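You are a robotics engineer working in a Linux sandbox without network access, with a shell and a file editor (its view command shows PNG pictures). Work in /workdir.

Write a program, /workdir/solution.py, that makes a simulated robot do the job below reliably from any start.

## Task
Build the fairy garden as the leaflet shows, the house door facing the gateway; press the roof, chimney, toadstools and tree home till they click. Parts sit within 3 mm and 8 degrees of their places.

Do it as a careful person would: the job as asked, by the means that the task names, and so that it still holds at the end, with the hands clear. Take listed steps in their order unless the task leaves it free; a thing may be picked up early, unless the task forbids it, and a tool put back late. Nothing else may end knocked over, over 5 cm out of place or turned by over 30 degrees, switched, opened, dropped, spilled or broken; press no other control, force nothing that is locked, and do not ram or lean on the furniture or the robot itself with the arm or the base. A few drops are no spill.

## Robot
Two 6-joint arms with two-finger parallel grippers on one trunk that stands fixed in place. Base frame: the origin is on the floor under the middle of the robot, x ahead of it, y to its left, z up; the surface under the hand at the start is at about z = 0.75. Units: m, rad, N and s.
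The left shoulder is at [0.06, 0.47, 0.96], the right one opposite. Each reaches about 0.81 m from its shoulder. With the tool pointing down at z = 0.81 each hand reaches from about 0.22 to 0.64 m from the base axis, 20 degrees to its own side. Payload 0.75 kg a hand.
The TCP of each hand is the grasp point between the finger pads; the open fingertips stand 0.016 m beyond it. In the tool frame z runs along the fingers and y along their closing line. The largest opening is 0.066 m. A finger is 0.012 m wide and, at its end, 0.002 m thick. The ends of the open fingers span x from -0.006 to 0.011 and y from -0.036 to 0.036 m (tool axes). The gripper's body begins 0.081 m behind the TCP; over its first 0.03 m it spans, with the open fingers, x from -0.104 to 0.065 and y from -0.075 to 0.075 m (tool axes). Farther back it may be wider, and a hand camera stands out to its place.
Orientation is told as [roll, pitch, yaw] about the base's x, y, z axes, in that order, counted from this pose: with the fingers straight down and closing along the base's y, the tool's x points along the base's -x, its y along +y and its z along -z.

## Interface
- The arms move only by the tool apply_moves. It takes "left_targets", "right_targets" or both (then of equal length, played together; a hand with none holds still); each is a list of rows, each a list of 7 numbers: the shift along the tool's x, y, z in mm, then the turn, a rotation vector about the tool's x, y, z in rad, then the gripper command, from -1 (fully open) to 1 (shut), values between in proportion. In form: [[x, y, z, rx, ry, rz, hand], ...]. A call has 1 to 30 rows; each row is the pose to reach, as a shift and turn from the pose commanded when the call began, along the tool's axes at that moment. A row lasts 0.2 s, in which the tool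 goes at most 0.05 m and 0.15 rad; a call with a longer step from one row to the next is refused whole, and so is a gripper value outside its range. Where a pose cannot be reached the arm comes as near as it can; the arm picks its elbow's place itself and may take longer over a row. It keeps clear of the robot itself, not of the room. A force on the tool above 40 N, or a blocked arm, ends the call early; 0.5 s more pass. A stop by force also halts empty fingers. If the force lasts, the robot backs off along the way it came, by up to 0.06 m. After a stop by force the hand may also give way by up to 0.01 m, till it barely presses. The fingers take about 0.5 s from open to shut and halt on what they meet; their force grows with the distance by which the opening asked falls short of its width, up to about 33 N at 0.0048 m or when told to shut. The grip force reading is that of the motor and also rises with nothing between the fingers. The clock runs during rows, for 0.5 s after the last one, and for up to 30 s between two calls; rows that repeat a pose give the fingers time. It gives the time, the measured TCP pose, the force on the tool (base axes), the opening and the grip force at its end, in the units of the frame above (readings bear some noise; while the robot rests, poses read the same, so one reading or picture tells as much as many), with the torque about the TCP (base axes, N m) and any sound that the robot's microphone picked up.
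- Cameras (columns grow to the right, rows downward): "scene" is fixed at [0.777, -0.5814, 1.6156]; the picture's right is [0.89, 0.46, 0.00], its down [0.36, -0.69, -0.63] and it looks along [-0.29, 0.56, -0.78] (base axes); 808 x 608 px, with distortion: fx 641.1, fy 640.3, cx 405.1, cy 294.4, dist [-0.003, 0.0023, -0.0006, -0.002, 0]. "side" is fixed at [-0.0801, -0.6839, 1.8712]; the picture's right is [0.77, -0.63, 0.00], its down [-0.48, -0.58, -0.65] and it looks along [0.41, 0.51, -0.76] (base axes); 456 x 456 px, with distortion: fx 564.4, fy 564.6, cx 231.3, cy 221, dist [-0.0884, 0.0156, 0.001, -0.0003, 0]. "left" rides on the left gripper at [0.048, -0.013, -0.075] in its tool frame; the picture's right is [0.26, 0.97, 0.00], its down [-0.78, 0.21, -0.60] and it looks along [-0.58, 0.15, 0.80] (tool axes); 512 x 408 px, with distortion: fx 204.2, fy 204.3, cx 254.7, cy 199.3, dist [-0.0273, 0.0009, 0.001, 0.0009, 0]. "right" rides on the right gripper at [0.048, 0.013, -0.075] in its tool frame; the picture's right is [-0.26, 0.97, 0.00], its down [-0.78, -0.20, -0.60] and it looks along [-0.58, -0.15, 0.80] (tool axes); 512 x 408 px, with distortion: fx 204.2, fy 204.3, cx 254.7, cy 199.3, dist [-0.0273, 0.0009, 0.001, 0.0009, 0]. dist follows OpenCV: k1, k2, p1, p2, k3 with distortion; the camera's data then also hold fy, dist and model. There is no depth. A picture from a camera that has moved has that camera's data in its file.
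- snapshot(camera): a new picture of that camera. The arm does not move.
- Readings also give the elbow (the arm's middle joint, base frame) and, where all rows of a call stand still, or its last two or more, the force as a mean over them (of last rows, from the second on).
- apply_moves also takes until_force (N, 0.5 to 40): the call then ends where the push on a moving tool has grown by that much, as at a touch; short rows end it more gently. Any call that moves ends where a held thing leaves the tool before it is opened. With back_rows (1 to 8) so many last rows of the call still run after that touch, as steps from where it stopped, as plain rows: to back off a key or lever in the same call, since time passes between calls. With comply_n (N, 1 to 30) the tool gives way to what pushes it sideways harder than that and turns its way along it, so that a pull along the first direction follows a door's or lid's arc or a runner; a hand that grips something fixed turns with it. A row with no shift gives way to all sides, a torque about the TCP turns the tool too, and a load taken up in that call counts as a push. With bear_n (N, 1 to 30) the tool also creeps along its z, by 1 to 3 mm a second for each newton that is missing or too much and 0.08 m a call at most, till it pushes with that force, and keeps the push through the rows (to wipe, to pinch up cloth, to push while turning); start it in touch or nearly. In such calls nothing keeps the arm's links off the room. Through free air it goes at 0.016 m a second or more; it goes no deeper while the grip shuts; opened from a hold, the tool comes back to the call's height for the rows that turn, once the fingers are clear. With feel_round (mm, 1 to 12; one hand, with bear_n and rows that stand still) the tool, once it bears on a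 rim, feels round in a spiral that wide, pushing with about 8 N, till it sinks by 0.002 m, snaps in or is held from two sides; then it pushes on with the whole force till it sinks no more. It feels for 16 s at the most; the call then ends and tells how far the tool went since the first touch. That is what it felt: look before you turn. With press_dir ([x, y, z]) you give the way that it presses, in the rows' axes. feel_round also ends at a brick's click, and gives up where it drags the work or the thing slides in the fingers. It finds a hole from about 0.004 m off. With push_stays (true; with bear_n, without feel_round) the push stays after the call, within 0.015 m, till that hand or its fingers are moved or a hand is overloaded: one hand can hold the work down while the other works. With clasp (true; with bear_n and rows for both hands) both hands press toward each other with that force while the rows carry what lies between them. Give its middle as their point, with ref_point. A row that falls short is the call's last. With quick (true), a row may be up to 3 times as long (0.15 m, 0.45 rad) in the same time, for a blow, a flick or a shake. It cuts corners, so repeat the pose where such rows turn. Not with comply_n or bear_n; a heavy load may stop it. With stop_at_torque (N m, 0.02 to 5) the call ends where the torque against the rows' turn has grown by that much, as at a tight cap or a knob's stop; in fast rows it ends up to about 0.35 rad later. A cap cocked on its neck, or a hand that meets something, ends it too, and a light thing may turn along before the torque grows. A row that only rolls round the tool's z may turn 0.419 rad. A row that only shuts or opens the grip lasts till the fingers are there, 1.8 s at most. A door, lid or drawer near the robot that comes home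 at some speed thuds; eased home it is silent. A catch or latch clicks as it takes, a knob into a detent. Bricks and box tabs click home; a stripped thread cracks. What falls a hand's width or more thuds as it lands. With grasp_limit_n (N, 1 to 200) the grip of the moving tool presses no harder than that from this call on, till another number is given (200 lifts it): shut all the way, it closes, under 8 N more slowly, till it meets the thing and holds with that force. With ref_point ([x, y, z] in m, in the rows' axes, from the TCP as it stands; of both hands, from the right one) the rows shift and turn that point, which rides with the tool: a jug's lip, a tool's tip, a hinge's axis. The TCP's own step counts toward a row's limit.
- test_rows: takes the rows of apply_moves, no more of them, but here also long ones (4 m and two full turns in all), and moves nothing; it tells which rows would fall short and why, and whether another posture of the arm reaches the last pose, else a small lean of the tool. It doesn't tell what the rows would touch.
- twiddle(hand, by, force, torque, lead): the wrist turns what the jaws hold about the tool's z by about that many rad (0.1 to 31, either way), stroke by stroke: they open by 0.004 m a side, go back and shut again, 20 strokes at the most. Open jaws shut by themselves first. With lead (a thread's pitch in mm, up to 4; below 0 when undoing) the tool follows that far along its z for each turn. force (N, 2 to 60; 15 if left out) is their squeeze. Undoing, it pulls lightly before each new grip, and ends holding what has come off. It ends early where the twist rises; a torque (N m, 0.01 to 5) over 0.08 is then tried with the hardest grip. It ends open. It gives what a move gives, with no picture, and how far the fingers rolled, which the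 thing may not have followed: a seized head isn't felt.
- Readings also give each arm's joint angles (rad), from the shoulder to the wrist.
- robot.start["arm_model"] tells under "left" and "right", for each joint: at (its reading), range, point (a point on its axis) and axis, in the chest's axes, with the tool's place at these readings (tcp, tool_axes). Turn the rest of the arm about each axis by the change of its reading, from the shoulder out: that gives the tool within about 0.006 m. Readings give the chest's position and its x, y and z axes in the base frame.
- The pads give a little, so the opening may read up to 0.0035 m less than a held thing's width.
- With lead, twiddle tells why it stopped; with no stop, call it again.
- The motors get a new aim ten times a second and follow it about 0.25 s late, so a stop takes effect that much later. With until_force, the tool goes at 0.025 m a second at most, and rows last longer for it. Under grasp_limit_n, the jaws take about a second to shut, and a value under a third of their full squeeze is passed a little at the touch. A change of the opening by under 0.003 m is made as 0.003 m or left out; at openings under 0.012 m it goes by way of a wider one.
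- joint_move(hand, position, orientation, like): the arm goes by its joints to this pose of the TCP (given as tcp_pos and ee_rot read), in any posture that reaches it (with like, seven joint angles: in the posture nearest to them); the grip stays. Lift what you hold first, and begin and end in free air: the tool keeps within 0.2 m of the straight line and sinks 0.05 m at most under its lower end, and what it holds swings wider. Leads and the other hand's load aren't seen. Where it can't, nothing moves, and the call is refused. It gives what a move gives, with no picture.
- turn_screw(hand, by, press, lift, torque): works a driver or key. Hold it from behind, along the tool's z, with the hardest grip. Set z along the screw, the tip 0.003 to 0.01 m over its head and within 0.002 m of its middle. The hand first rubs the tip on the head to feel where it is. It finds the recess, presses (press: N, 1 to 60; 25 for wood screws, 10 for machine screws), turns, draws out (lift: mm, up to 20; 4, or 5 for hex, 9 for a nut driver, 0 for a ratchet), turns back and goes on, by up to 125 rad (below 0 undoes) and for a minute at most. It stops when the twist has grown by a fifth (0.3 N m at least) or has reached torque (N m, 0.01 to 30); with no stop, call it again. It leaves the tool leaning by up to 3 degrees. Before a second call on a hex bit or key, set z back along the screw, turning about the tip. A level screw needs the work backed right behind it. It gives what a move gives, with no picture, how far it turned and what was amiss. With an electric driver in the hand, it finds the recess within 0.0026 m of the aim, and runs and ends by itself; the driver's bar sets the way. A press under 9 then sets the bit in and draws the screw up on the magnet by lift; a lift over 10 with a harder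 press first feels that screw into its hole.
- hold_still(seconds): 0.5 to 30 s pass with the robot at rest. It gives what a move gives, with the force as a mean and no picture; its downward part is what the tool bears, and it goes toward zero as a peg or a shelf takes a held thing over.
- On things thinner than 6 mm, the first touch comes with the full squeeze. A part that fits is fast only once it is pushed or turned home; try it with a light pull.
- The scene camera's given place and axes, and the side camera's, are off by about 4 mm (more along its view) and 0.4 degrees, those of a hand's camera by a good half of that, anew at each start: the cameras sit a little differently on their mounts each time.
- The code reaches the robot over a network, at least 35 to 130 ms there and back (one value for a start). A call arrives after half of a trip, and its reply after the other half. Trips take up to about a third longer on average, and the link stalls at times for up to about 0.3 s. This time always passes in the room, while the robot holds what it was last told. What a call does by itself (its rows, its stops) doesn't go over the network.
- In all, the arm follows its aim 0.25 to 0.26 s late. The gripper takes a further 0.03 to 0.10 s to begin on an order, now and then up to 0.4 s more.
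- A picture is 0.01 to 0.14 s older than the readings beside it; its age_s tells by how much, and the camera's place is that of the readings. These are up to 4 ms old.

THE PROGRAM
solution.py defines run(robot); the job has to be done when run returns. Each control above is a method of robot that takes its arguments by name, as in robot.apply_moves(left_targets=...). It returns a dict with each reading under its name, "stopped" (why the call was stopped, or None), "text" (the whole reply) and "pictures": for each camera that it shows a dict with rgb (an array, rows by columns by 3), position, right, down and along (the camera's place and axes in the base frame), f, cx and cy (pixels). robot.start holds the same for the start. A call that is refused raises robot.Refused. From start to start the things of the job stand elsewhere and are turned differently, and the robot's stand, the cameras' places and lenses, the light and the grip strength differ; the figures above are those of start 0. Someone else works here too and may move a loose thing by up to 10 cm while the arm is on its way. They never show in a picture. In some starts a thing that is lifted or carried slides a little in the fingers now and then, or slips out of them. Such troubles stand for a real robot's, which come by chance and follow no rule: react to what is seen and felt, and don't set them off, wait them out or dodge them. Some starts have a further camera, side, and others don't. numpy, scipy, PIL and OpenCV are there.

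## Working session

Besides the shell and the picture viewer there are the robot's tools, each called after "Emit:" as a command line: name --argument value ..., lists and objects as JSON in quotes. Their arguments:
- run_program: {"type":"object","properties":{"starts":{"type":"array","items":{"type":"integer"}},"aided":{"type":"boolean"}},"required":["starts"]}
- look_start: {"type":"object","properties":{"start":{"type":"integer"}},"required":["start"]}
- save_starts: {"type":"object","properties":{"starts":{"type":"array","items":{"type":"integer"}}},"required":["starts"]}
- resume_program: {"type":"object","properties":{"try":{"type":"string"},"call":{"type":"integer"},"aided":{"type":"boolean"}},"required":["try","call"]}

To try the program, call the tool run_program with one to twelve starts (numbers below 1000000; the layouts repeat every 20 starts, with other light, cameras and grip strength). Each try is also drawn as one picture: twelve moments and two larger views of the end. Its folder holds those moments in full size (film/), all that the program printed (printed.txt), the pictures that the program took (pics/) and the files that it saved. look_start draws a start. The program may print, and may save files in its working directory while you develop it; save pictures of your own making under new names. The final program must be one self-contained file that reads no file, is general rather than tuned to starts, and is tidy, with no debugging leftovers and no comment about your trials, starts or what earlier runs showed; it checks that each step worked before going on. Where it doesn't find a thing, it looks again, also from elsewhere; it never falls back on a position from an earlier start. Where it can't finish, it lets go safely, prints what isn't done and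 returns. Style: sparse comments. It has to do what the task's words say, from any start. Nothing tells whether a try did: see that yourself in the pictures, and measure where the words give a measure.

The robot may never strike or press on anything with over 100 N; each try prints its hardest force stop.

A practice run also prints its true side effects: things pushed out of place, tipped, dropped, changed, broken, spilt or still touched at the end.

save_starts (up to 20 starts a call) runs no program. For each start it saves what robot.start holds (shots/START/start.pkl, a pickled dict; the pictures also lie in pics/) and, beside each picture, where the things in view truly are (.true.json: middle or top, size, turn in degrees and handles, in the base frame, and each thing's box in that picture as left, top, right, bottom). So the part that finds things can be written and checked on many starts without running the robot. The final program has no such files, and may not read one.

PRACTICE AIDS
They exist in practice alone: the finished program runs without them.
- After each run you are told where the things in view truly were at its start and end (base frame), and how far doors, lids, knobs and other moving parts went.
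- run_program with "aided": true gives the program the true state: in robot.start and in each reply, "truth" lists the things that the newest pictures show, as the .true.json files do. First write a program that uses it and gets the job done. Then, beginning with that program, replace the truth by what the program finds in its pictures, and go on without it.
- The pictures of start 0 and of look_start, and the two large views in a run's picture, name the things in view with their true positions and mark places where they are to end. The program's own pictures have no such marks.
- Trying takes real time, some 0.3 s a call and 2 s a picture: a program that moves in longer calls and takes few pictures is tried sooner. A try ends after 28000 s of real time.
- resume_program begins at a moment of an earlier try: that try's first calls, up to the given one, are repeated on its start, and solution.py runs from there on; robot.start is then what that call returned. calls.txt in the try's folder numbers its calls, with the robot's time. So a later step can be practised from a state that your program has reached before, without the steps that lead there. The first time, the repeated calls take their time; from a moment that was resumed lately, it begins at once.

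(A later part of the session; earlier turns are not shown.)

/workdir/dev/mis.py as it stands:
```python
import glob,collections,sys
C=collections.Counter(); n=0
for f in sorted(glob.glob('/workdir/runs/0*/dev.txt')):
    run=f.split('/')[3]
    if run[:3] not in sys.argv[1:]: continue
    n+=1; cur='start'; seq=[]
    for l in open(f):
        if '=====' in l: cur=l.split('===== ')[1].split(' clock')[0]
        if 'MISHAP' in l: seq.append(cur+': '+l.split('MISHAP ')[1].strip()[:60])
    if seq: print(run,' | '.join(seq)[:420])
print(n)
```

Emit:
run_program --starts '[181,182,183,184,185,186,187,188,189,190,191,192]' --aided true

```text
start 181: the program ran to its end; ended at 1437 s after 972 calls; force stops 0; side effects: none; picture: runs/040_start181/film.png
truly, at the start (base frame, m): garden saucer middle [0.366, 0.008, 0.767], turned 179.0 degrees; pot house middle [0.617, -0.259, 0.777], turned 76.0 degrees; round stepping stone middle [0.518, -0.163, 0.758], turned -68.0 degrees; square stepping stone middle [0.344, 0.173, 0.758], turned -131.0 degrees; three-sided stepping stone middle [0.325, -0.312, 0.758], turned -96.0 degrees; little flower pot middle [0.742, -0.253, 0.769], turned -139.0 degrees; fence panel middle [0.452, 0.365, 0.78], turned -92.0 degrees; fence panel middle [0.497, 0.363, 0.78], turned -92.0 degrees; fence panel middle [0.542, 0.362, 0.78], turned -92.0 degrees; garden gateway middle [0.587, 0.36, 0.798], turned -92.0 degrees; house roof middle [0.579, -0.055, 0.773], turned 65.0 degrees; chimney middle [0.506, 0.451, 0.756], turned 57.0 degrees; tall stalk middle [0.663, 0.282, 0.757], turned -15.0 degrees; red toadstool cap middle [0.414, -0.182, 0.76], turned 136.0 degrees; short stalk middle [0.371, 0.38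, 0.757], turned -162.0 degrees; orange toadstool cap middle [0.656, -0.396, 0.759], turned 147.0 degrees
truly, at the end (base frame, m): garden saucer middle [0.359, 0.069, 0.767], turned 176.0 degrees; pot house middle [0.381, 0.01, 0.798], turned -179.0 degrees; round stepping stone middle [0.384, 0.065, 0.779], turned -128.0 degrees; square stepping stone middle [0.383, 0.102, 0.779], turned 176.0 degrees; three-sided stepping stone middle [0.364, 0.132, 0.779], turned 176.0 degrees; little flower pot middle [0.316, 0.1, 0.79], turned -127.0 degrees; fence panel middle [0.297, 0.149, 0.79], turned -142.0 degrees; fence panel middle [0.263, 0.098, 0.79], turned -106.0 degrees; fence panel middle [0.438, 0.132, 0.79], turned 128.0 degrees; garden gateway middle [0.363, 0.166, 0.808], turned 176.0 degrees; house roof middle [0.381, 0.01, 0.837], turned 168.0 degrees; chimney middle [0.381, 0.01, 0.861], turned 37.0 degrees; tall stalk middle [0.313, 0.002, 0.799], turned -169.0 degrees; red toadstool cap middle [0.313, 0.002, 0.83], turned 147.0 degrees; short stalk middle [0.275, 0.043, 0.79], turned 85.0 degrees; orange toadstool cap middle [0.275, 0.043, 0.811], turned -172.0 degrees

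start 182: the program ran to its end; ended at 1703 s after 1075 calls; force stops 0; side effects: none; picture: runs/040_start182/film.png
truly, at the start (base frame, m): garden saucer middle [0.545, 0.04, 0.767], turned -90.0 degrees; pot house middle [0.39, -0.376, 0.777], turned 60.0 degrees; round stepping stone middle [0.403, -0.165, 0.758], turned -168.0 degrees; square stepping stone middle [0.471, -0.336, 0.758], turned -114.0 degrees; three-sided stepping stone middle [0.374, -0.112, 0.758], turned 67.0 degrees; little flower pot middle [0.632, -0.289, 0.769], turned -145.0 degrees; fence panel middle [0.45, 0.34, 0.78], turned -90.0 degrees; fence panel middle [0.495, 0.34, 0.78], turned -90.0 degrees; fence panel middle [0.54, 0.34, 0.78], turned -90.0 degrees; garden gateway middle [0.585, 0.34, 0.798], turned -90.0 degrees; house roof middle [0.613, -0.146, 0.771], turned 2.0 degrees; chimney middle [0.638, 0.206, 0.756], turned -124.0 degrees; tall stalk middle [0.379, 0.17, 0.757], turned 103.0 degrees; red toadstool cap middle [0.435, -0.239, 0.76], turned -95.0 degrees; short stalk middle [0.592, 0.416, 0.757], turned 179.0 degrees; orange toadstool cap middle [0.492, -0.217, 0.759], turned 163.0 degrees
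truly, at the end (base frame, m): garden saucer middle [0.471, 0.07, 0.767], turned -87.0 degrees; pot house middle [0.527, 0.098, 0.798], turned -82.0 degrees; round stepping stone middle [0.472, 0.095, 0.779], turned -75.0 degrees; square stepping stone middle [0.437, 0.09, 0.779], turned 3.0 degrees; three-sided stepping stone middle [0.403, 0.062, 0.779], turned 153.0 degrees; little flower pot middle [0.448, 0.024, 0.79], turned -65.0 degrees; fence panel middle [0.4, -0.002, 0.79], turned -44.0 degrees; fence panel middle [0.455, -0.03, 0.79], turned -9.0 degrees; fence panel middle [0.4, 0.141, 0.79], turned 46.0 degrees; garden gateway middle [0.375, 0.062, 0.808], turned -87.0 degrees; house roof middle [0.527, 0.098, 0.837], turned 18.0 degrees; chimney middle [0.527, 0.098, 0.861], turned -111.0 degrees; tall stalk middle [0.544, 0.032, 0.799], turned -174.0 degrees; red toadstool cap middle [0.544, 0.032, 0.83], turned -139.0 degrees; short stalk middle [0.508, -0.01, 0.79], turned -55.0 degrees; orange toadstool cap middle [0.508, -0.01, 0.811], turned 120.0 degrees

start 183: the program ran to its end; ended at 1458 s after 1011 calls; force stops 0; side effects: none; picture: runs/040_start183/film.png
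truly, at the start (base frame, m): garden saucer middle [0.422, 0.027, 0.767], turned 179.0 degrees; pot house middle [0.635, -0.353, 0.777], turned -107.0 degrees; round stepping stone middle [0.451, -0.4, 0.758], turned -108.0 degrees; square stepping stone middle [0.692, -0.265, 0.758], turned -166.0 degrees; three-sided stepping stone middle [0.582, -0.115, 0.758], turned -72.0 degrees; little flower pot middle [0.422, -0.145, 0.769], turned -88.0 degrees; fence panel middle [0.443, 0.366, 0.78], turned -92.0 degrees; fence panel middle [0.488, 0.364, 0.78], turned -92.0 degrees; fence panel middle [0.533, 0.363, 0.78], turned -92.0 degrees; garden gateway middle [0.578, 0.362, 0.798], turned -92.0 degrees; house roof middle [0.451, -0.262, 0.768], turned -73.0 degrees; chimney middle [0.384, 0.378, 0.756], turned -92.0 degrees; tall stalk middle [0.685, 0.312, 0.757], turned -143.0 degrees; red toadstool cap middle [0.334, -0.158, 0.76], turned 133.0 degrees; short stalk middle [0.646, 0.059, 0.757], turned 121.0 degrees; orange toadstool cap middle [0.336, -0.234, 0.759], turned 90.0 degrees
truly, at the end (base frame, m): garden saucer middle [0.361, -0.044, 0.767], turned 177.0 degrees; pot house middle [0.382, -0.104, 0.798], turned -179.0 degrees; round stepping stone middle [0.385, -0.048, 0.779], turned 25.0 degrees; square stepping stone middle [0.384, -0.012, 0.779], turned -93.0 degrees; three-sided stepping stone middle [0.368, 0.024, 0.779], turned -63.0 degrees; little flower pot middle [0.317, -0.015, 0.79], turned -76.0 degrees; fence panel middle [0.297, 0.034, 0.79], turned -141.0 degrees; fence panel middle [0.264, -0.016, 0.79], turned -106.0 degrees; fence panel middle [0.44, 0.019, 0.79], turned -51.0 degrees; garden gateway middle [0.364,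 0.053, 0.808], turned 177.0 degrees; house roof middle [0.382, -0.104, 0.837], turned -126.0 degrees; chimney middle [0.382, -0.104, 0.861], turned 42.0 degrees; tall stalk middle [0.315, -0.112, 0.799], turned 133.0 degrees; red toadstool cap middle [0.315, -0.112, 0.83], turned 67.0 degrees; short stalk middle [0.277, -0.072, 0.79], turned -124.0 degrees; orange toadstool cap middle [0.277, -0.072, 0.811], turned 162.0 degrees

start 184: the program ran to its end; ended at 1438 s after 1080 calls; force stops 0; side effects: none; picture: runs/040_start184/film.png
truly, at the start (base frame, m): garden saucer middle [0.578, 0.046, 0.767], turned -91.0 degrees; pot house middle [0.592, -0.295, 0.777], turned 40.0 degrees; round stepping stone middle [0.481, -0.398, 0.758], turned -4.0 degrees; square stepping stone middle [0.58, -0.384, 0.758], turned -108.0 degrees; three-sided stepping stone middle [0.414, -0.181, 0.758], turned 111.0 degrees; little flower pot middle [0.543, -0.143, 0.769], turned 106.0 degrees; fence panel middle [0.368, 0.349, 0.78], turned -96.0 degrees; fence panel middle [0.413, 0.344, 0.78], turned -96.0 degrees; fence panel middle [0.458, 0.339, 0.78], turned -96.0 degrees; garden gateway middle [0.502, 0.335, 0.798], turned -96.0 degrees; house roof middle [0.359, -0.05, 0.768], turned 178.0 degrees; chimney middle [0.367, 0.091, 0.756], turned 105.0 degrees; tall stalk middle [0.7, 0.31, 0.757], turned -26.0 degrees; red toadstool cap middle [0.313, -0.197, 0.76], turned -154.0 degrees; short stalk middle [0.34, 0.419, 0.757], turned 99.0 degrees; orange toadstool cap middle [0.469, -0.19, 0.759], turned 37.0 degrees
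truly, at the end (base frame, m): garden saucer middle [0.357, 0.019, 0.767], turned -91.0 degrees; pot house middle [0.416, 0.043, 0.798], turned -86.0 degrees; round stepping stone middle [0.359, 0.044, 0.779], turned 117.0 degrees; square stepping stone middle [0.323, 0.041, 0.779], turned -1.0 degrees; three-sided stepping stone middle [0.288, 0.024, 0.779], turned 29.0 degrees; little flower pot middle [0.329, -0.026, 0.79], turned -149.0 degrees; fence panel middle [0.281, -0.047, 0.79], turned -49.0 degrees; fence panel middle [0.333, -0.08, 0.79], turned -14.0 degrees; fence panel middle [0.29, 0.095, 0.79], turned -138.0 degrees; garden gateway middle [0.26, 0.018, 0.808], turned -92.0 degrees; house roof middle [0.416, 0.043, 0.837], turned -71.0 degrees; chimney middle [0.416, 0.043, 0.861], turned 168.0 degrees; tall stalk middle [0.426, -0.024, 0.799], turned 165.0 degrees; red toadstool cap middle [0.426, -0.024, 0.831], turned 129.0 degrees; short stalk middle [0.388, -0.064, 0.79], turned -61.0 degrees; orange toadstool cap middle [0.388, -0.064, 0.811], turned 37.0 degrees

start 185: the program ran to its end; ended at 2100 s after 1493 calls; force stops 0; side effects: none; picture: runs/040_start185/film.png
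truly, at the start (base frame, m): garden saucer middle [0.545, 0.09, 0.767], turned -90.0 degrees; pot house middle [0.715, -0.307, 0.777], turned -48.0 degrees; round stepping stone middle [0.383, -0.226, 0.758], turned -165.0 degrees; square stepping stone middle [0.492, -0.107, 0.758], turned -6.0 degrees; three-sided stepping stone middle [0.512, -0.238, 0.758], turned 20.0 degrees; little flower pot middle [0.584, -0.175, 0.769], turned -87.0 degrees; fence panel middle [0.424, 0.398, 0.78], turned -79.0 degrees; fence panel middle [0.468, 0.407, 0.78], turned -79.0 degrees; fence panel middle [0.513, 0.415, 0.78], turned -79.0 degrees; garden gateway middle [0.557, 0.423, 0.798], turned -79.0 degrees; house roof middle [0.662, -0.2, 0.768], turned -161.0 degrees; chimney middle [0.392, 0.459, 0.757], turned 124.0 degrees; tall stalk middle [0.368, 0.023, 0.757], turned 55.0 degrees; red toadstool cap middle [0.554, -0.103, 0.76], turned -68.0 degrees; short stalk middle [0.486, 0.242, 0.757], turned 146.0 degrees; orange toadstool cap middle [0.423, -0.131, 0.759], turned -52.0 degrees
truly, at the end (base frame, m): garden saucer middle [0.357, 0.018, 0.767], turned -92.0 degrees; pot house middle [0.416, 0.041, 0.798], turned -90.0 degrees; round stepping stone middle [0.36, 0.042, 0.779], turned -47.0 degrees; square stepping stone middle [0.323, 0.04, 0.779], turned -92.0 degrees; three-sided stepping stone middle [0.289, 0.023, 0.779], turned 28.0 degrees; little flower pot middle [0.329, -0.026, 0.79], turned 16.0 degrees; fence panel middle [0.279, -0.047, 0.79], turned -49.0 degrees; fence panel middle [0.33, -0.079, 0.79], turned -15.0 degrees; fence panel middle [0.292, 0.095, 0.79], turned -140.0 degrees; garden gateway middle [0.26, 0.019, 0.808],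 turned -92.0 degrees; house roof middle [0.416, 0.041, 0.837], turned -100.0 degrees; chimney middle [0.416, 0.041, 0.861], turned 0.0 degrees; tall stalk middle [0.425, -0.027, 0.799], turned -78.0 degrees; red toadstool cap middle [0.425, -0.027, 0.83], turned 5.0 degrees; short stalk middle [0.386, -0.065, 0.791], turned 29.0 degrees; orange toadstool cap middle [0.386, -0.065, 0.812], turned -164.0 degrees
 + "_targets": targets.tolist()}, **options)
  File "/workdir/dev/job.py", line 46, in call
    if name!='snapshot' and s.last.get('clock',0)>G.get('cap',2100): raise TimeoutError('cap')
                                                                     ^^^^^^^^^^^^^^^^^^^^^^^^^
TimeoutError: cap

start 186: the program ran to its end; ended at 1429 s after 979 calls; force stops 0; side effects: none; picture: runs/040_start186/film.png
truly, at the start (base frame, m): garden saucer middle [0.541, 0.053, 0.767], turned -92.0 degrees; pot house middle [0.621, -0.237, 0.777], turned -85.0 degrees; round stepping stone middle [0.735, -0.29, 0.758], turned 21.0 degrees; square stepping stone middle [0.426, -0.228, 0.758], turned 105.0 degrees; three-sided stepping stone middle [0.397, -0.137, 0.758], turned -64.0 degrees; little flower pot middle [0.334, -0.068, 0.769], turned -14.0 degrees; fence panel middle [0.392, 0.347, 0.78], turned -88.0 degrees; fence panel middle [0.437, 0.348, 0.78], turned -88.0 degrees; fence panel middle [0.482, 0.35, 0.78], turned -88.0 degrees; garden gateway middle [0.527, 0.351, 0.798], turned -88.0 degrees; house roof middle [0.648, -0.131, 0.773], turned 135.0 degrees; chimney middle [0.691, 0.277, 0.756], turned -68.0 degrees; tall stalk middle [0.5, 0.435, 0.757], turned -34.0 degrees; red toadstool cap middle [0.411, -0.321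, 0.76], turned 135.0 degrees; short stalk middle [0.345, 0.084, 0.757], turned -33.0 degrees; orange toadstool cap middle [0.515, -0.26, 0.759], turned 77.0 degrees
truly, at the end (base frame, m): garden saucer middle [0.352, 0.025, 0.767], turned -89.0 degrees; pot house middle [0.41, 0.051, 0.798], turned -85.0 degrees; round stepping stone middle [0.354, 0.051, 0.779], turned 112.0 degrees; square stepping stone middle [0.319, 0.047, 0.779], turned 1.0 degrees; three-sided stepping stone middle [0.284, 0.027, 0.779], turned 31.0 degrees; little flower pot middle [0.326, -0.02, 0.79], turned 94.0 degrees; fence panel middle [0.278, -0.044, 0.79], turned -47.0 degrees; fence panel middle [0.331, -0.073, 0.79], turned -12.0 degrees; fence panel middle [0.284, 0.1, 0.79], turned -137.0 degrees; garden gateway middle [0.256, 0.022, 0.808], turned -89.0 degrees; house roof middle [0.41, 0.051, 0.837], turned 70.0 degrees; chimney middle [0.41, 0.051, 0.861], turned 123.0 degrees; tall stalk middle [0.423, -0.015, 0.799], turned -134.0 degrees; red toadstool cap middle [0.423, -0.015, 0.83], turned -104.0 degrees; short stalk middle [0.386, -0.056, 0.79], turned 120.0 degrees; orange toadstool cap middle [0.386, -0.056, 0.811], turned -177.0 degrees

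start 187: the program ran to its end; ended at 1575 s after 1128 calls; force stops 0; side effects: none; picture: runs/040_start187/film.png
truly, at the start (base frame, m): garden saucer middle [0.556, 0.056, 0.767], turned -91.0 degrees; pot house middle [0.73, -0.238, 0.777], turned -10.0 degrees; round stepping stone middle [0.343, -0.174, 0.758], turned -155.0 degrees; square stepping stone middle [0.427, -0.115, 0.758], turned -125.0 degrees; three-sided stepping stone middle [0.341, -0.024, 0.758], turned -78.0 degrees; little flower pot middle [0.273, -0.043, 0.769], turned 77.0 degrees; fence panel middle [0.468, 0.336, 0.78], turned -93.0 degrees; fence panel middle [0.513, 0.334, 0.78], turned -93.0 degrees; fence panel middle [0.558, 0.331, 0.78], turned -93.0 degrees; garden gateway middle [0.603, 0.329, 0.798], turned -93.0 degrees; house roof middle [0.537, -0.226, 0.777], turned -60.0 degrees; chimney middle [0.469, 0.433, 0.756], turned 54.0 degrees; tall stalk middle [0.343, 0.144, 0.757], turned -73.0 degrees; red toadstool cap middle [0.338, -0.297, 0.76], turned -15.0 degrees; short stalk middle [0.376, 0.25, 0.757], turned -174.0 degrees; orange toadstool cap middle [0.641, -0.282, 0.759], turned 38.0 degrees
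truly, at the end (base frame, m): garden saucer middle [0.356, 0.038, 0.767], turned -95.0 degrees; pot house middle [0.416, 0.059, 0.798], turned -92.0 degrees; round stepping stone middle [0.36, 0.063, 0.779], turned 171.0 degrees; square stepping stone middle [0.323, 0.064, 0.779], turned 85.0 degrees; three-sided stepping stone middle [0.288, 0.047, 0.779], turned 26.0 degrees; little flower pot middle [0.326, -0.005, 0.79], turned -100.0 degrees; fence panel middle [0.276, -0.022, 0.79], turned -53.0 degrees; fence panel middle [0.325, -0.058, 0.79], turned -17.0 degrees; fence panel middle [0.295, 0.119, 0.79], turned 38.0 degrees; garden gateway middle [0.259, 0.044, 0.808], turned -94.0 degrees; house roof middle [0.416, 0.059, 0.837], turned -105.0 degrees; chimney middle [0.416, 0.059, 0.861], turned -162.0 degrees; tall stalk middle [0.422, -0.009, 0.799], turned -155.0 degrees; red toadstool cap middle [0.422, -0.009, 0.83], turned -82.0 degrees; short stalk middle [0.381, -0.046, 0.79], turned 163.0 degrees; orange toadstool cap middle [0.381, -0.046, 0.811], turned 18.0 degrees

start 188: the program ran to its end; ended at 1715 s after 1128 calls; force stops 0; side effects: none; picture: runs/040_start188/film.png
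truly, at the start (base frame, m): garden saucer middle [0.545, 0.09, 0.767], turned -90.0 degrees; pot house middle [0.567, -0.245, 0.777], turned 136.0 degrees; round stepping stone middle [0.353, -0.082, 0.758], turned -157.0 degrees; square stepping stone middle [0.463, -0.314, 0.758], turned -70.0 degrees; three-sided stepping stone middle [0.451, -0.104, 0.758], turned 13.0 degrees; little flower pot middle [0.344, -0.156, 0.769], turned -83.0 degrees; fence panel middle [0.49, 0.39, 0.78], turned -93.0 degrees; fence panel middle [0.535, 0.388, 0.78], turned -93.0 degrees; fence panel middle [0.58, 0.385, 0.78], turned -93.0 degrees; garden gateway middle [0.625, 0.383, 0.798], turned -93.0 degrees; house roof middle [0.545, -0.116, 0.768], turned -101.0 degrees; chimney middle [0.397, 0.086, 0.756], turned 112.0 degrees; tall stalk middle [0.394, 0.154, 0.757], turned -41.0 degrees; red toadstool cap middle [0.433, -0.242, 0.76], turned 40.0 degrees; short stalk middle [0.424, 0.253, 0.757], turned 2.0 degrees; orange toadstool cap middle [0.679, -0.301, 0.759], turned -139.0 degrees
truly, at the end (base frame, m): garden saucer middle [0.423, -0.004, 0.767], turned -92.0 degrees; pot house middle [0.482, 0.019, 0.798], turned -89.0 degrees; round stepping stone middle [0.426, 0.021, 0.779], turned -143.0 degrees; square stepping stone middle [0.389, 0.019, 0.779], turned -91.0 degrees; three-sided stepping stone middle [0.361, -0.003, 0.779], turned -91.0 degrees; little flower pot middle [0.395, -0.049, 0.79], turned -84.0 degrees; fence panel middle [0.346, -0.07, 0.79], turned -49.0 degrees; fence panel middle [0.398, -0.102, 0.79], turned -15.0 degrees; fence panel middle [0.358, 0.073, 0.79], turned 41.0 degrees; garden gateway middle [0.326, -0.004, 0.808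], turned -92.0 degrees; house roof middle [0.482, 0.019, 0.837], turned -98.0 degrees; chimney middle [0.482, 0.019, 0.861], turned -12.0 degrees; tall stalk middle [0.492, -0.048, 0.799], turned -120.0 degrees; red toadstool cap middle [0.492, -0.048, 0.83], turned -7.0 degrees; short stalk middle [0.453, -0.087, 0.79], turned 159.0 degrees; orange toadstool cap middle [0.453, -0.087, 0.811], turned -156.0 degrees

start 189: the program ran to its end; ended at 1839 s after 1241 calls; force stops 0; side effects: none; picture: runs/040_start189/film.png
truly, at the start (base frame, m): garden saucer middle [0.555, 0.026, 0.767], turned -90.0 degrees; pot house middle [0.475, -0.407, 0.777], turned 87.0 degrees; round stepping stone middle [0.267, -0.169, 0.758], turned -149.0 degrees; square stepping stone middle [0.562, -0.258, 0.758], turned -145.0 degrees; three-sided stepping stone middle [0.345, -0.067, 0.758], turned 52.0 degrees; little flower pot middle [0.509, -0.313, 0.769], turned 21.0 degrees; fence panel middle [0.439, 0.357, 0.78], turned -93.0 degrees; fence panel middle [0.484, 0.354, 0.78], turned -93.0 degrees; fence panel middle [0.529, 0.352, 0.78], turned -93.0 degrees; garden gateway middle [0.574, 0.35, 0.798], turned -93.0 degrees; house roof middle [0.658, -0.161, 0.772], turned 85.0 degrees; chimney middle [0.365, 0.284, 0.756], turned -109.0 degrees; tall stalk middle [0.45, 0.412, 0.757], turned 77.0 degrees; red toadstool cap middle [0.477, -0.145, 0.76], turned -120.0 degrees; short stalk middle [0.607, 0.205, 0.757], turned 140.0 degrees; orange toadstool cap middle [0.383, 0.054, 0.759], turned -55.0 degrees
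truly, at the end (base frame, m): garden saucer middle [0.372, 0.09, 0.767], turned -86.0 degrees; pot house middle [0.429, 0.119, 0.798], turned -83.0 degrees; round stepping stone middle [0.372, 0.115, 0.779], turned 126.0 degrees; square stepping stone middle [0.336, 0.109, 0.779], turned -87.0 degrees; three-sided stepping stone middle [0.304, 0.081, 0.779], turned 153.0 degrees; little flower pot middle [0.348, 0.044, 0.79], turned -5.0 degrees; fence panel middle [0.301, 0.018, 0.79], turned -44.0 degrees; fence panel middle [0.355, -0.009, 0.79], turned -9.0 degrees; fence panel middle [0.3, 0.161, 0.79], turned 45.0 degrees; garden gateway middle [0.275, 0.082, 0.808], turned -86.0 degrees; house roof middle [0.429, 0.119, 0.837], turned 179.0 degrees; chimney middle [0.429, 0.119, 0.861], turned -171.0 degrees; tall stalk middle [0.445, 0.053, 0.799], turned -100.0 degrees; red toadstool cap middle [0.445, 0.053, 0.83], turned -171.0 degrees; short stalk middle [0.409, 0.01, 0.79], turned -57.0 degrees; orange toadstool cap middle [0.409, 0.01, 0.811], turned -170.0 degrees

start 190: the program ran to its end; ended at 2101 s after 1251 calls; force stops 1, the hardest at 40 N; side effects: garden fence is still touched; picture: runs/040_start190/film.png
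truly, at the start (base frame, m): garden saucer middle [0.564, 0.023, 0.767], turned -93.0 degrees; pot house middle [0.635, -0.303, 0.777], turned 112.0 degrees; round stepping stone middle [0.288, -0.291, 0.758], turned -33.0 degrees; square stepping stone middle [0.291, -0.103, 0.758], turned -109.0 degrees; three-sided stepping stone middle [0.292, -0.036, 0.758], turned -74.0 degrees; little flower pot middle [0.435, -0.152, 0.769], turned 19.0 degrees; fence panel middle [0.45, 0.34, 0.78], turned -90.0 degrees; fence panel middle [0.495, 0.34, 0.78], turned -90.0 degrees; fence panel middle [0.54, 0.34, 0.78], turned -90.0 degrees; garden gateway middle [0.585, 0.34, 0.798], turned -90.0 degrees; house roof middle [0.554, -0.211, 0.768], turned -95.0 degrees; chimney middle [0.578, 0.445, 0.756], turned 171.0 degrees; tall stalk middle [0.345, 0.046, 0.757], turned 38.0 degrees; red toadstool cap middle [0.379, -0.241, 0.76], turned -179.0 degrees; short stalk middle [0.391, 0.354, 0.757], turned 27.0 degrees; orange toadstool cap middle [0.371, -0.05, 0.759], turned -6.0 degrees
truly, at the end (base frame, m): garden saucer middle [0.37, 0.04, 0.767], turned -90.0 degrees; pot house middle [0.427, 0.064, 0.798], turned -88.0 degrees; round stepping stone middle [0.372, 0.065, 0.779], turned 72.0 degrees; square stepping stone middle [0.336, 0.062, 0.779], turned 0.0 degrees; three-sided stepping stone middle [0.301, 0.044, 0.779], turned 30.0 degrees; little flower pot middle [0.342, -0.005, 0.79], turned 93.0 degrees; fence panel middle [0.294, -0.028, 0.79], turned -48.0 degrees; fence panel middle [0.346, -0.059, 0.808], turned -14.0 degrees; fence panel middle [0.539, 0.34, 0.78], turned -90.0 degrees; garden gateway middle [0.584, 0.341, 0.798], turned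 -90.0 degrees; house roof middle [0.427, 0.064, 0.837], turned -124.0 degrees; chimney middle [0.427, 0.064, 0.861], turned -31.0 degrees; tall stalk middle [0.18, -0.008, 0.758], turned -174.0 degrees; red toadstool cap middle [0.379, -0.241, 0.76], turned -179.0 degrees; short stalk middle [0.401, -0.042, 0.79], turned 168.0 degrees; orange toadstool cap middle [0.401, -0.042, 0.811], turned -6.0 degrees
 + "_targets": targets.tolist()}, **options)
  File "/workdir/dev/job.py", line 46, in call
    if name!='snapshot' and s.last.get('clock',0)>G.get('cap',2100): raise TimeoutError('cap')
                                                                     ^^^^^^^^^^^^^^^^^^^^^^^^^
TimeoutError: cap

start 191: the program ran to its end; ended at 1400 s after 990 calls; force stops 0; side effects: none; picture: runs/040_start191/film.png
truly, at the start (base frame, m): garden saucer middle [0.578, 0.073, 0.767], turned -91.0 degrees; pot house middle [0.711, -0.194, 0.777], turned -171.0 degrees; round stepping stone middle [0.476, -0.379, 0.758], turned 25.0 degrees; square stepping stone middle [0.537, -0.259, 0.758], turned -145.0 degrees; three-sided stepping stone middle [0.36, -0.175, 0.758], turned -69.0 degrees; little flower pot middle [0.426, -0.102, 0.769], turned 86.0 degrees; fence panel middle [0.498, 0.42, 0.78], turned -94.0 degrees; fence panel middle [0.543, 0.417, 0.78], turned -94.0 degrees; fence panel middle [0.588, 0.414, 0.78], turned -94.0 degrees; garden gateway middle [0.633, 0.411, 0.798], turned -94.0 degrees; house roof middle [0.692, -0.305, 0.768], turned -45.0 degrees; chimney middle [0.509, 0.232, 0.756], turned -109.0 degrees; tall stalk middle [0.396, 0.317, 0.757], turned -31.0 degrees; red toadstool cap middle [0.485, -0.116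, 0.76], turned -176.0 degrees; short stalk middle [0.398, 0.164, 0.757], turned 32.0 degrees; orange toadstool cap middle [0.59, -0.14, 0.759], turned -34.0 degrees
truly, at the end (base frame, m): garden saucer middle [0.35, 0.05, 0.767], turned -93.0 degrees; pot house middle [0.41, 0.071, 0.798], turned -91.0 degrees; round stepping stone middle [0.353, 0.075, 0.779], turned 143.0 degrees; square stepping stone middle [0.318, 0.074, 0.779], turned -93.0 degrees; three-sided stepping stone middle [0.288, 0.053, 0.779], turned -93.0 degrees; little flower pot middle [0.32, 0.006, 0.79], turned 96.0 degrees; fence panel middle [0.271, -0.013, 0.79], turned 130.0 degrees; fence panel middle [0.322, -0.047, 0.79], turned -16.0 degrees; fence panel middle [0.286, 0.129, 0.79], turned 38.0 degrees; garden gateway middle [0.253, 0.053, 0.808], turned -93.0 degrees; house roof middle [0.41, 0.071, 0.837], turned 14.0 degrees; chimney middle [0.41, 0.071, 0.861], turned -89.0 degrees; tall stalk middle [0.417, 0.004, 0.799], turned -153.0 degrees; red toadstool cap middle [0.417, 0.004, 0.83], turned -82.0 degrees; short stalk middle [0.377, -0.033, 0.79], turned -107.0 degrees; orange toadstool cap middle [0.377, -0.033, 0.811], turned -53.0 degrees

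start 192: the program ran to its end; ended at 1597 s after 1170 calls; force stops 0; side effects: none; picture: runs/040_start192/film.png
truly, at the start (base frame, m): garden saucer middle [0.55, 0.023, 0.767], turned -88.0 degrees; pot house middle [0.501, -0.2, 0.777], turned -68.0 degrees; round stepping stone middle [0.579, -0.191, 0.758], turned 133.0 degrees; square stepping stone middle [0.362, 0.133, 0.758], turned -141.0 degrees; three-sided stepping stone middle [0.356, -0.226, 0.758], turned 153.0 degrees; little flower pot middle [0.473, -0.399, 0.769], turned 37.0 degrees; fence panel middle [0.424, 0.387, 0.78], turned -100.0 degrees; fence panel middle [0.468, 0.38, 0.78], turned -100.0 degrees; fence panel middle [0.512, 0.372, 0.78], turned -100.0 degrees; garden gateway middle [0.557, 0.364, 0.798], turned -100.0 degrees; house roof middle [0.639, -0.287, 0.768], turned -109.0 degrees; chimney middle [0.379, 0.188, 0.756], turned 180.0 degrees; tall stalk middle [0.623, 0.425, 0.757], turned 109.0 degrees; red toadstool cap middle [0.319, -0.006, 0.76], turned 135.0 degrees; short stalk middle [0.559, 0.208, 0.757], turned -97.0 degrees; orange toadstool cap middle [0.518, -0.317, 0.759], turned -130.0 degrees
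truly, at the end (base frame, m): garden saucer middle [0.353, 0.019, 0.767], turned -86.0 degrees; pot house middle [0.409, 0.049, 0.798], turned -83.0 degrees; round stepping stone middle [0.353, 0.044, 0.779], turned 140.0 degrees; square stepping stone middle [0.317, 0.039, 0.779], turned -87.0 degrees; three-sided stepping stone middle [0.285, 0.017, 0.779], turned 34.0 degrees; little flower pot middle [0.33, -0.027, 0.79], turned -94.0 degrees; fence panel middle [0.282, -0.054, 0.79], turned -44.0 degrees; fence panel middle [0.337, -0.081, 0.79], turned -9.0 degrees; fence panel middle [0.28, 0.089, 0.79], turned -134.0 degrees; garden gateway middle [0.256, 0.01, 0.808], turned -86.0 degrees; house roof middle [0.409, 0.049, 0.837], turned -90.0 degrees; chimney middle [0.409, 0.049, 0.861], turned 34.0 degrees; tall stalk middle [0.426, -0.018, 0.799], turned -161.0 degrees; red toadstool cap middle [0.426, -0.018, 0.83], turned -41.0 degrees; short stalk middle [0.391, -0.06, 0.79], turned -82.0 degrees; orange toadstool cap middle [0.391, -0.06, 0.811], turned 160.0 degrees
```

```bash
cd /workdir; python dev/sm.py 040 | cut -c1-420; grep -h TRIAL runs/040_*/dev.txt | tr '\n' ' '; python dev/mis.py 040
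```

```text
040_start181 begin 0, round 3 a, house 2, chimney 3  DROP@334 DROP@367, tall stalk p, short stalk p, tree p,   | OK | clock 1437.20 cpu 150 MB 324
040_start182 begin 0 p, square 2, tri 2, house  <262 stopped in row 6 (right hand): held thi> DROP@302 <351 stopped in row 4 (right hand): held thi>, chimney 3 rrpp, short stalk 2 p,   | OK | clock 1702.90 cpu 317 MB 425
040_start183 begin 0, round 3 aa, tri 2, roof  DROP@318, tall stalk p, short stalk  DROP@505p, red cap pp, orange cap a, tree !!,   | OK | clock 1457.70 cpu 134 MB 323
040_start184 begin 0 pp, round 2, square 2, house  <291 house isn't between fingers>p, roof 2, chimney 2  DROP@445p, short stalk  <601 short stalk isn't between fingers>p, red cap 3, orange cap 2, tree 5,   | OK | clock 1437.50 cpu 136 MB 322
040_start185 begin 0 p, tri 2, house 2  <260 stopped in row 5 (right hand): held thi>, tall stalk 2, short stalk 3 p DROP@527, red cap 3, orange cap 21  DROP@709 <756 orange cap has slipped in fingers>p <811 orange cap has slipped in fingers>p <905 orange cap has slipped in fingers>pH <1138 orange cap doesn't go in>p, tree p, , chimney 0 ! CRASH TimeoutError: cap | OK | undone ['chimney', 'red cap', 'orange cap', 'tr
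040_start186 begin 0 pp, round 2, roof !!, chimney  DROP@377p, tall stalk  DROP@479p, short stalk p, red cap 2, fence 2 2, gateway a,   | OK | clock 1429.30 cpu 136 MB 323
040_start187 begin 0 ppp, round  DROP@174, square a, house p, roof 2, red cap 2, tree 3, fence 2 3, , chimney 0 !!!!, red cap 0 !!!!, orange cap 0 !!!!, tree 0 !!!!,   | OK | clock 1574.50 cpu 144 MB 323
040_start188 begin 0 p DROP@83pp, chimney 2  DROP@410, tall stalk 3, red cap 7,   | OK | clock 1714.80 cpu 198 MB 417
040_start189 begin 0 pp, square 2, house  <277 house isn't between fingers>, roof 2, chimney 2, tall stalk 6 p DROP@478p, short stalk 5  DROP@662 <691 short stalk isn't where it was>p, tree  <1015 tree isn't between fingers>p,   | OK | clock 1839.30 cpu 215 MB 323
040_start190 begin 0 ppp, round 3 a, house 3, chimney  DROP@446 <479 chimney isn't between fingers>, tall stalk  DROP@547pp <716 tall stalk isn't between fingers> <737 stopped in row 1 (left hand): held thin> <765 tall stalk isn't between fingers> <794 tall stalk isn't between fingers>!! <865 stopped in row 1 (right hand): force on> <966 tall stalk can't be pressed> <971 tall stalk can't be pressed> <973 tall stalk c
040_start191 begin 0 p, square 3, tri 2, chimney  DROP@364p, tall stalk p, short stalk  DROP@535p, pot 2, tree pa,   | OK | clock 1400.00 cpu 137 MB 322
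040_start192 begin 0 pp, round  DROP@143 DROP@177, house 2, roof !!, tall stalk 6 p, short stalk p, orange cap 2, fence 2 2, , chimney 0 !!!!, red cap 0 !!!!, orange cap 0 !!!!, tree 0 !!!!,   | OK | clock 1597.20 cpu 132 MB 323
   0 p0   TRIAL 0    0 p0   TRIAL 0    0 p0   TRIAL 0    0 p0   TRIAL 2    0 p0   TRIAL 1    0 p0   TRIAL 3    0 p0   TRIAL 1    0 p0   TRIAL 0    0 p0   TRIAL 0    0 p0   TRIAL 3    0 p0   TRIAL 2    0 p0   TRIAL 1 040_start181 chimney: dropped on purpose | chimney: dropped on purpose
040_start182 house: stopped in row 6 (right hand): the held thing left the tool; | house: dropped on purpose | house: stopped in row 4 (right hand): the held thing left the tool;
040_start183 roof: dropped on purpose | short stalk: dropped on purpose
040_start184 house: the house isn't between the fingers | chimney: dropped on purpose | short stalk: the short stalk isn't between the fingers
040_start185 house: stopped in row 5 (right hand): the held thing left the tool; | short stalk: dropped on purpose | orange cap: dropped on purpose | orange cap: the orange cap has slipped in the fingers | orange cap: the orange cap has slipped in the fingers | orange cap: the orange cap has slipped in the fingers | orange cap: the orange cap doesn't go in
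040_start186 chimney: dropped on purpose | tall stalk: dropped on purpose
040_start187 round stone: dropped on purpose
040_start188 start: dropped on purpose | chimney: dropped on purpose
040_start189 house: the house isn't between the fingers | tall stalk: dropped on purpose | short stalk: dropped on purpose | short stalk: the short stalk isn't where it was | tree: the tree isn't between the fingers
040_start190 chimney: dropped on purpose | chimney: the chimney isn't between the fingers | tall stalk: dropped on purpose | tall stalk: the tall stalk isn't between the fingers | tall stalk: stopped in row 1 (left hand): the held thing left the tool;  | tall stalk: the tall stalk isn't between the fingers | tall stalk: the tall stalk isn't between the fingers | tall stalk: stopped in row 1 (right hand): the force on the tool pas
040_start191 chimney: dropped on purpose | short stalk: dropped on purpose
040_start192 round stone: dropped on purpose | round stone: dropped on purpose
12
```

```bash
cd /workdir; sed -n '/===== tall stalk/,$p' runs/040_start190/dev.txt | grep -v "study\|  in hand\|  risk\|  ends" | cut -c1-175 | head -90
```

```text
 524 p105 ===== tall stalk clock 751.80 cpu 79
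 529 p107 direct tall stalk right 1.09 left inf 0.5 right 0.0 0.1
 532 p108   aim 0.71 [-0.1 1.0 1.3]
 543 p108 pick tall stalk right tilt 35.34 off [0.6 0.2 -0.9 -1.1 7.3 1.4] width 13.30 14.80
 547 p108 DROP tall stalk by the rim [234.6 22.0 824.4]
 547 p108 MISHAP dropped on purpose
 561 p112 rummage tall stalk 0.76 [458.8 341.2 789.5] 127.31 0.76 [493.4 170.3 760.4] 93.62 0.68 [249.3 37.0 762.3] 105.37
 570 p116 rummage tall stalk 0.62 [451.6 344.5 792.5] 162.70 0.60 [467.4 -40.3 790.0] 83.01 0.60 [455.5 -52.6 802.7] 22.90
 578 p120 rummage tall stalk 0.69 [405.2 -166.3 758.2] 78.68 0.65 [412.8 -77.2 788.8] 100.71 0.55 [469.3 144.4 782.5] 141.31
 586 p124 rummage tall stalk 0.69 [486.8 5.7 792.0] 83.01 0.67 [434.6 126.5 797.1] 108.45 0.59 [258.8 28.1 786.8] 95.42
 621 p140 rack 0.70
 621 p140 leaflet 0.77
 621 p140 found red cap 1.87 [376.3 -244.0 749.9] 0.17 0.77
 621 p140 found flower pot 1.86 [434.4 -155.3 749.3] 1.24 1.18
 621 p140 found tree 1.35 [681.4 299.9 754.8] 79.25 1.22
 621 p140 found block 1.67 [633.2 -165.8 751.5] 1.86 1.60
 621 p140 found orange cap 1.42 [514.6 -330.0 749.8] 0.33
 621 p140 found tall stalk 0.92 [680.3 300.9 756.6] 89.39 0.88
 621 p140 found short stalk 1.27 [411.2 358.3 757.3] 89.75
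 629 p144 rummage tall stalk 0.87 [679.7 271.9 762.0] 69.81 0.56 [630.5 399.9 747.0] 89.34 0.52 [632.6 378.1 761.2] 83.68
 637 p148 rummage tall stalk 0.65 [682.3 279.7 764.6] 47.15 0.54 [553.4 394.0 774.1] 34.43 0.50 [574.0 63.2 768.3] 53.35
 637 p148 direct tall stalk left inf left 38.3 0.5 right inf 0.1
 637 p148   wedged left 3.44 [0.3 0.0 -1.6 -8.4 -35.0 -92.3] 0.01 0.03
 637 p148   via left 0 3.44 [330.0 297.2 757.4]
 640 p149   aim 0.84 [0.3 -1.0 0.3]
 651 p149 pick tall stalk left tilt 17.96 off [0.4 1.0 -1.9 -17.8 -41.6 -99.6] width 10.80 14.80
 657 p149 put tall stalk [-1.0 0.3 -1.3 -2.7 6.7 0.8] [-1.1 2.5 8.3]
 668 p153 rummage tall stalk 0.91 [266.9 212.9 762.1] 75.24 0.85 [381.9 -82.0 790.9] 78.95 0.75 [318.8 -64.4 792.2] 99.52
 668 p153 direct tall stalk right 61.84 left 0.1 0.5 right 60.7 0.1
 668 p153   via left 3.27 0.18 [289.6 214.8 757.4]
 670 p154   aim 0.66 [0.7 -0.4 2.2]
 681 p154 pick tall stalk left tilt 9.83 off [-0.5 3.5 -0.6 -1.0 7.1 -2.6] width 11.00 14.80
 688 p154 put tall stalk [-0.1 0.4 -0.9 -3.7 -4.1 -5.8] [-1.8 0.8 8.8]
 699 p158 rummage tall stalk 0.98 [302.0 241.5 758.0] 87.42 0.88 [384.0 -93.7 788.0] 95.85 0.49 [255.1 -88.5 759.1] 84.91
 699 p158 direct tall stalk left 1.09 left 0.0 0.5 right inf 0.1
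 701 p159   aim 0.68 [1.0 1.9 -2.4]
 713 p159 pick tall stalk left tilt 34.79 off [-0.6 0.9 -0.2 2.4 -1.7 -2.2] width 26.80 14.80
 716 p159 MISHAP the tall stalk isn't between the fingers
 729 p163 rummage tall stalk 0.96 [304.0 262.4 757.7] 85.55 0.78 [435.0 -62.6 792.7] 88.01 0.65 [288.6 -71.6 787.5] 88.61
 729 p163 direct tall stalk left 1.93 left 0.1 0.5 right inf 0.1
 731 p164   aim 0.59 [6.1 -4.7 9.0]
 737 p164 STOP stopped in row 1 (left hand): the held thing left the tool; the commanded pose is now the measured one
 737 p164 MISHAP stopped in row 1 (left hand): the held thing left the tool; the commanded pose is now the measured one
 750 p168 rummage tall stalk 0.93 [293.6 267.4 758.3] 82.29 0.65 [281.2 -65.0 786.2] 88.96 0.62 [258.5 -12.1 790.5] 75.77
 750 p168 direct tall stalk left 1.53 left 0.2 0.5 right inf 0.1
 752 p169   aim 0.63 [-1.9 -0.5 5.3]
 762 p169 pick tall stalk left tilt 30.14 off [0.9 -2.1 -6.7 13.6 9.7 -7.6] width 25.60 14.80
 765 p169 MISHAP the tall stalk isn't between the fingers
 778 p173 rummage tall stalk 1.02 [291.7 276.5 760.3] 78.64 0.66 [287.5 -71.7 787.2] 90.08 0.65 [280.8 -52.3 789.8] 84.58
 778 p173 direct tall stalk left 2.44 left 0.3 0.5 right inf 0.1
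 780 p174   aim 0.55 [2.1 -0.2 10.2]
 791 p174 pick tall stalk left tilt 44.05 off [0.4 -3.8 -4.3 1.1 -7.0 -7.9] width 0.00 14.80
 794 p174 MISHAP the tall stalk isn't between the fingers
 807 p178 rummage tall stalk 0.98 [262.7 256.6 758.7] 82.05 0.78 [691.5 -349.5 775.7] 158.91 0.64 [275.2 -54.4 787.8] 89.40
 807 p178 direct tall stalk left 1.32 left 0.1 0.5 right inf 0.1
 809 p179   aim 0.63 [-3.7 -0.6 -7.0]
 819 p179 pick tall stalk left tilt 30.21 off [4.3 0.1 1.5 -6.5 4.8 5.4] width 11.20 14.80
 824 p181   regain 0.21 0.28 0.21 0.23 0.21 [-3.9 0.8 2.6 -18.0 -123.8 17.3]
 831 p183   regain 0.30 0.19 0.17 0.29 0.29 [-1.7 -0.3 -0.2 -8.1 -10.9 -1.4]
 833 p183   at [0.0 0.0] [-0.7 -0.4 2.6 -5.8 -0.7 -6.6] | true-est [9.0 -258.4 -51.8] yaw -83 tilt 90 z -3.0
 836 p183   in [0.9 0.0 3.5 0.8 -11.2 -7.0] [-1.3 2.9 2.9]
 837 p183   press 8 3.68 [1.3 -1.9 9.1] 0
 838 p183   press 11 3.87 [0.7 -0.2 15.4] 0
 839 p183   press 14 3.69 [0.7 0.4 17.6] 0
 840 p183   press 17 3.76 [1.1 0.7 22.6] 0
 841 p183   press 20 3.93 [1.7 -0.9 24.2] 0
 842 p183   press 23 6.78 [1.9 0.3 25.0] 0
 847 p185   left False 0.69 [0.1 0.3 -0.1 1.5 1.2 -2.1] | true-est [9.3 -259.1 -40.7] yaw -83 tilt 90 z -3.0
 850 p186   left False 0.45 [0.0 0.0 0.0 0.0 0.0 0.0] | true-est [9.3 -259.1 -40.7] yaw -83 tilt 90 z -3.0
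 865 p186 STOP stopped in row 1 (right hand): the force on the tool passed its limit at 40 N (the readings are from after the stop); the commanded pose is now the measured one
 865 p186 MISHAP stopped in row 1 (right hand): the force on the tool passed its limit at 40 N (the readings are from after the stop); the commanded pose is now the measured o
 904 p202 rack 0.70
 904 p202 leaflet 0.77
 904 p202 found red cap 1.86 [376.0 -244.2 749.9] 0.28
 904 p202 found flower pot 1.89 [434.0 -155.6 749.3] 1.78 1.19
 904 p202 found tree 0.62 [665.2 -179.8 753.7] 78.33 0.61
 904 p202 found block 1.44 [633.4 -165.4 751.5] 1.95 1.43
 904 p202 found orange cap 1.42 [514.3 -330.1 749.9] 0.29
 904 p202 found short stalk 1.28 [411.4 359.2 757.3] 89.89
 913 p206 rummage tree 0.78 [610.5 165.4 770.2] 95.01 0.65 [603.3 184.4 779.8] 87.12 0.56 [641.8 -155.9 773.6] 55.27
 921 p210 rummage tree 0.81 [604.7 204.9 763.0] 80.25 0.61 [587.6 217.6 810.8] 166.34 0.44 [636.7 -169.5 781.5] 31.42
 958 p228 found tree 0.75 [481.2 -36.1 755.3] 79.69 0.64
 966 p232 rummage tree 1.20 [437.4 -5.0 824.7] 26.93 1.14 [438.7 -5.0 824.0] 24.38 0.76 [475.9 -23.1 755.2] 73.93
 966 p232 MISHAP the tall stalk can't be pressed
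 971 p232 MISHAP the tall stalk can't be pressed
 973 p232 MISHAP the tall stalk can't be pressed
 973 p232 ===== short stalk clock 1686.30 cpu 302
 977 p233 direct short stalk left 1.50 left 0.0 0.2 right inf 0.0
 979 p234   aim 0.72 [0.1 0.1 -0.4]
 989 p234 STOP stopped in row 1 (left hand): the held thing left the tool; the commanded pose is now the measured one
```

```bash
cd /workdir; for r in 184 189 182 185; do echo "== $r"; sed -n '/===== house/,/===== roof/p' runs/040_start$r/dev.txt | grep "study\|door\|direct\|aim\|pick\|MISHAP\|DROP\|via\|rummage" | cut -c1-165 | head -16; done
```

```text
== 184
 269 p60  study house 1.13/4 1.07/4
 271 p61  study house 1.20/1 1.18/1 1.12/1
 273 p62    door 316 0.02 0.00
 275 p63    door 312 362.83 63.97
 275 p63  direct house left inf left inf 0.0 right 0.0 0.1
 275 p63    via right 2.24 0.01 [540.0 -330.0 750.0]
 277 p64    aim 0.71 [-1.0 1.8 0.9]
 288 p64  pick house right tilt 4.78 off [1.5 -0.7 3.1 1.7 3.5 9.6] width 48.30 46.00
 291 p64  MISHAP the house isn't between the fingers
 298 p65  study house 1.07/2 1.02/2
 300 p66  study house 1.14/1 1.08/1 0.15/117
 302 p67  study house 1.28/2 1.10/2 1.09/2
 304 p68    door 0 800.78 189.62
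 304 p68  direct house left inf left inf 0.0 right 0.0 0.1
 304 p68    via right 2.27 0.05 [540.0 -330.0 750.0]
 306 p69    aim 0.75 [-1.4 1.0 3.2]
== 189
 259 p60  study house 1.51/3 1.46/3 0.80/5
 261 p61    door 144 439.50 115.07
 261 p61  direct house right 0.64 left inf 0.0 right 0.0 0.2
 263 p62    aim 0.68 [-0.8 -0.1 1.1]
 274 p62  pick house right tilt 30.41 off [-0.6 0.6 1.8 -0.1 7.8 -2.0] width 48.90 46.00
 277 p62  MISHAP the house isn't between the fingers
 284 p63  study house 1.48/2 1.45/2 0.42/31
 287 p64    door 66 115.50 8.70
 287 p64  direct house right 0.77 left inf 0.0 right 0.0 0.2
 289 p65    aim 0.68 [1.4 -1.1 0.2]
 300 p65  pick house right tilt 25.96 off [-0.2 -1.1 1.6 0.3 -3.1 4.6] width 45.90 46.00
 306 p67    door 2 561.63 77.58
 313 p69    door 0 552.61 83.55
 325 p71    door 0 696.82 85.00
== 182
 247 p60  study house 1.24/3 1.15/3 0.44/7
 249 p61    door 0 530.47 148.56
 249 p61  direct house right 0.79 left inf 0.0 right 0.0 0.2
 251 p62    aim 0.74 [-0.8 0.5 0.2]
 261 p62  pick house right tilt 34.60 off [1.2 -0.5 1.3 3.4 8.7 -5.0] width 47.30 46.00
 262 p62  MISHAP stopped in row 6 (right hand): the held thing left the tool; the commanded pose is now the measured one
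 275 p66  rummage house 1.31 [391.0 -344.5 777.0] 0.45 1.27 [391.1 -344.4 776.8] 0.43 0.56 [507.6 88.4 781.6] 161.82
 277 p67  study house 1.17/1
 279 p68    door 322 7.16 0.00
 281 p69    door 320 456.34 132.86
 283 p70  study house 1.29/1 1.22/1 0.73/5
 285 p71    door 0 881.59 175.26
 285 p71  direct house right 0.88 left inf 0.0 right 0.0 0.2
 287 p72    aim 0.73 [1.2 3.1 1.4]
 298 p72  pick house right tilt 36.00 off [0.5 -0.4 2.6 -3.1 -0.5 -2.6] width 46.60 46.00
 302 p72  DROP house [424.1 -273.4 878.1]
== 185
 240 p59  study house 1.10/4 0.95/4 0.56/6
 242 p60  study house 1.03/2 0.96/2 0.94/3
 244 p61  study house 1.36/2 1.21/2 0.54/11 0.20/74
 245 p62    door 184 864.91 54.13
 245 p62  direct house right 0.71 left inf 0.0 right 0.3 0.1
 247 p63    aim 0.64 [-0.9 -0.2 1.1]
 259 p63  pick house right tilt 35.26 off [-3.1 0.6 0.8 -0.4 0.2 -2.4] width 45.20 46.00
 260 p63  MISHAP stopped in row 5 (right hand): the held thing left the tool; the commanded pose is now the measured one
 273 p67  rummage house 1.27 [693.9 -322.3 776.4] 0.81 1.16 [694.0 -322.2 775.6] 0.72
 275 p68  study house 1.01/102 0.14/30
 277 p69  study house 1.08/101 0.10/38
 279 p70  study house 1.32/102 0.32/31
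 281 p71  study house 1.43/2 1.31/2
 282 p72    door 0 975.84 291.75
 284 p73  study house 1.25/1 1.22/1 0.75/4
 286 p74    door 202 960.85 201.44
```

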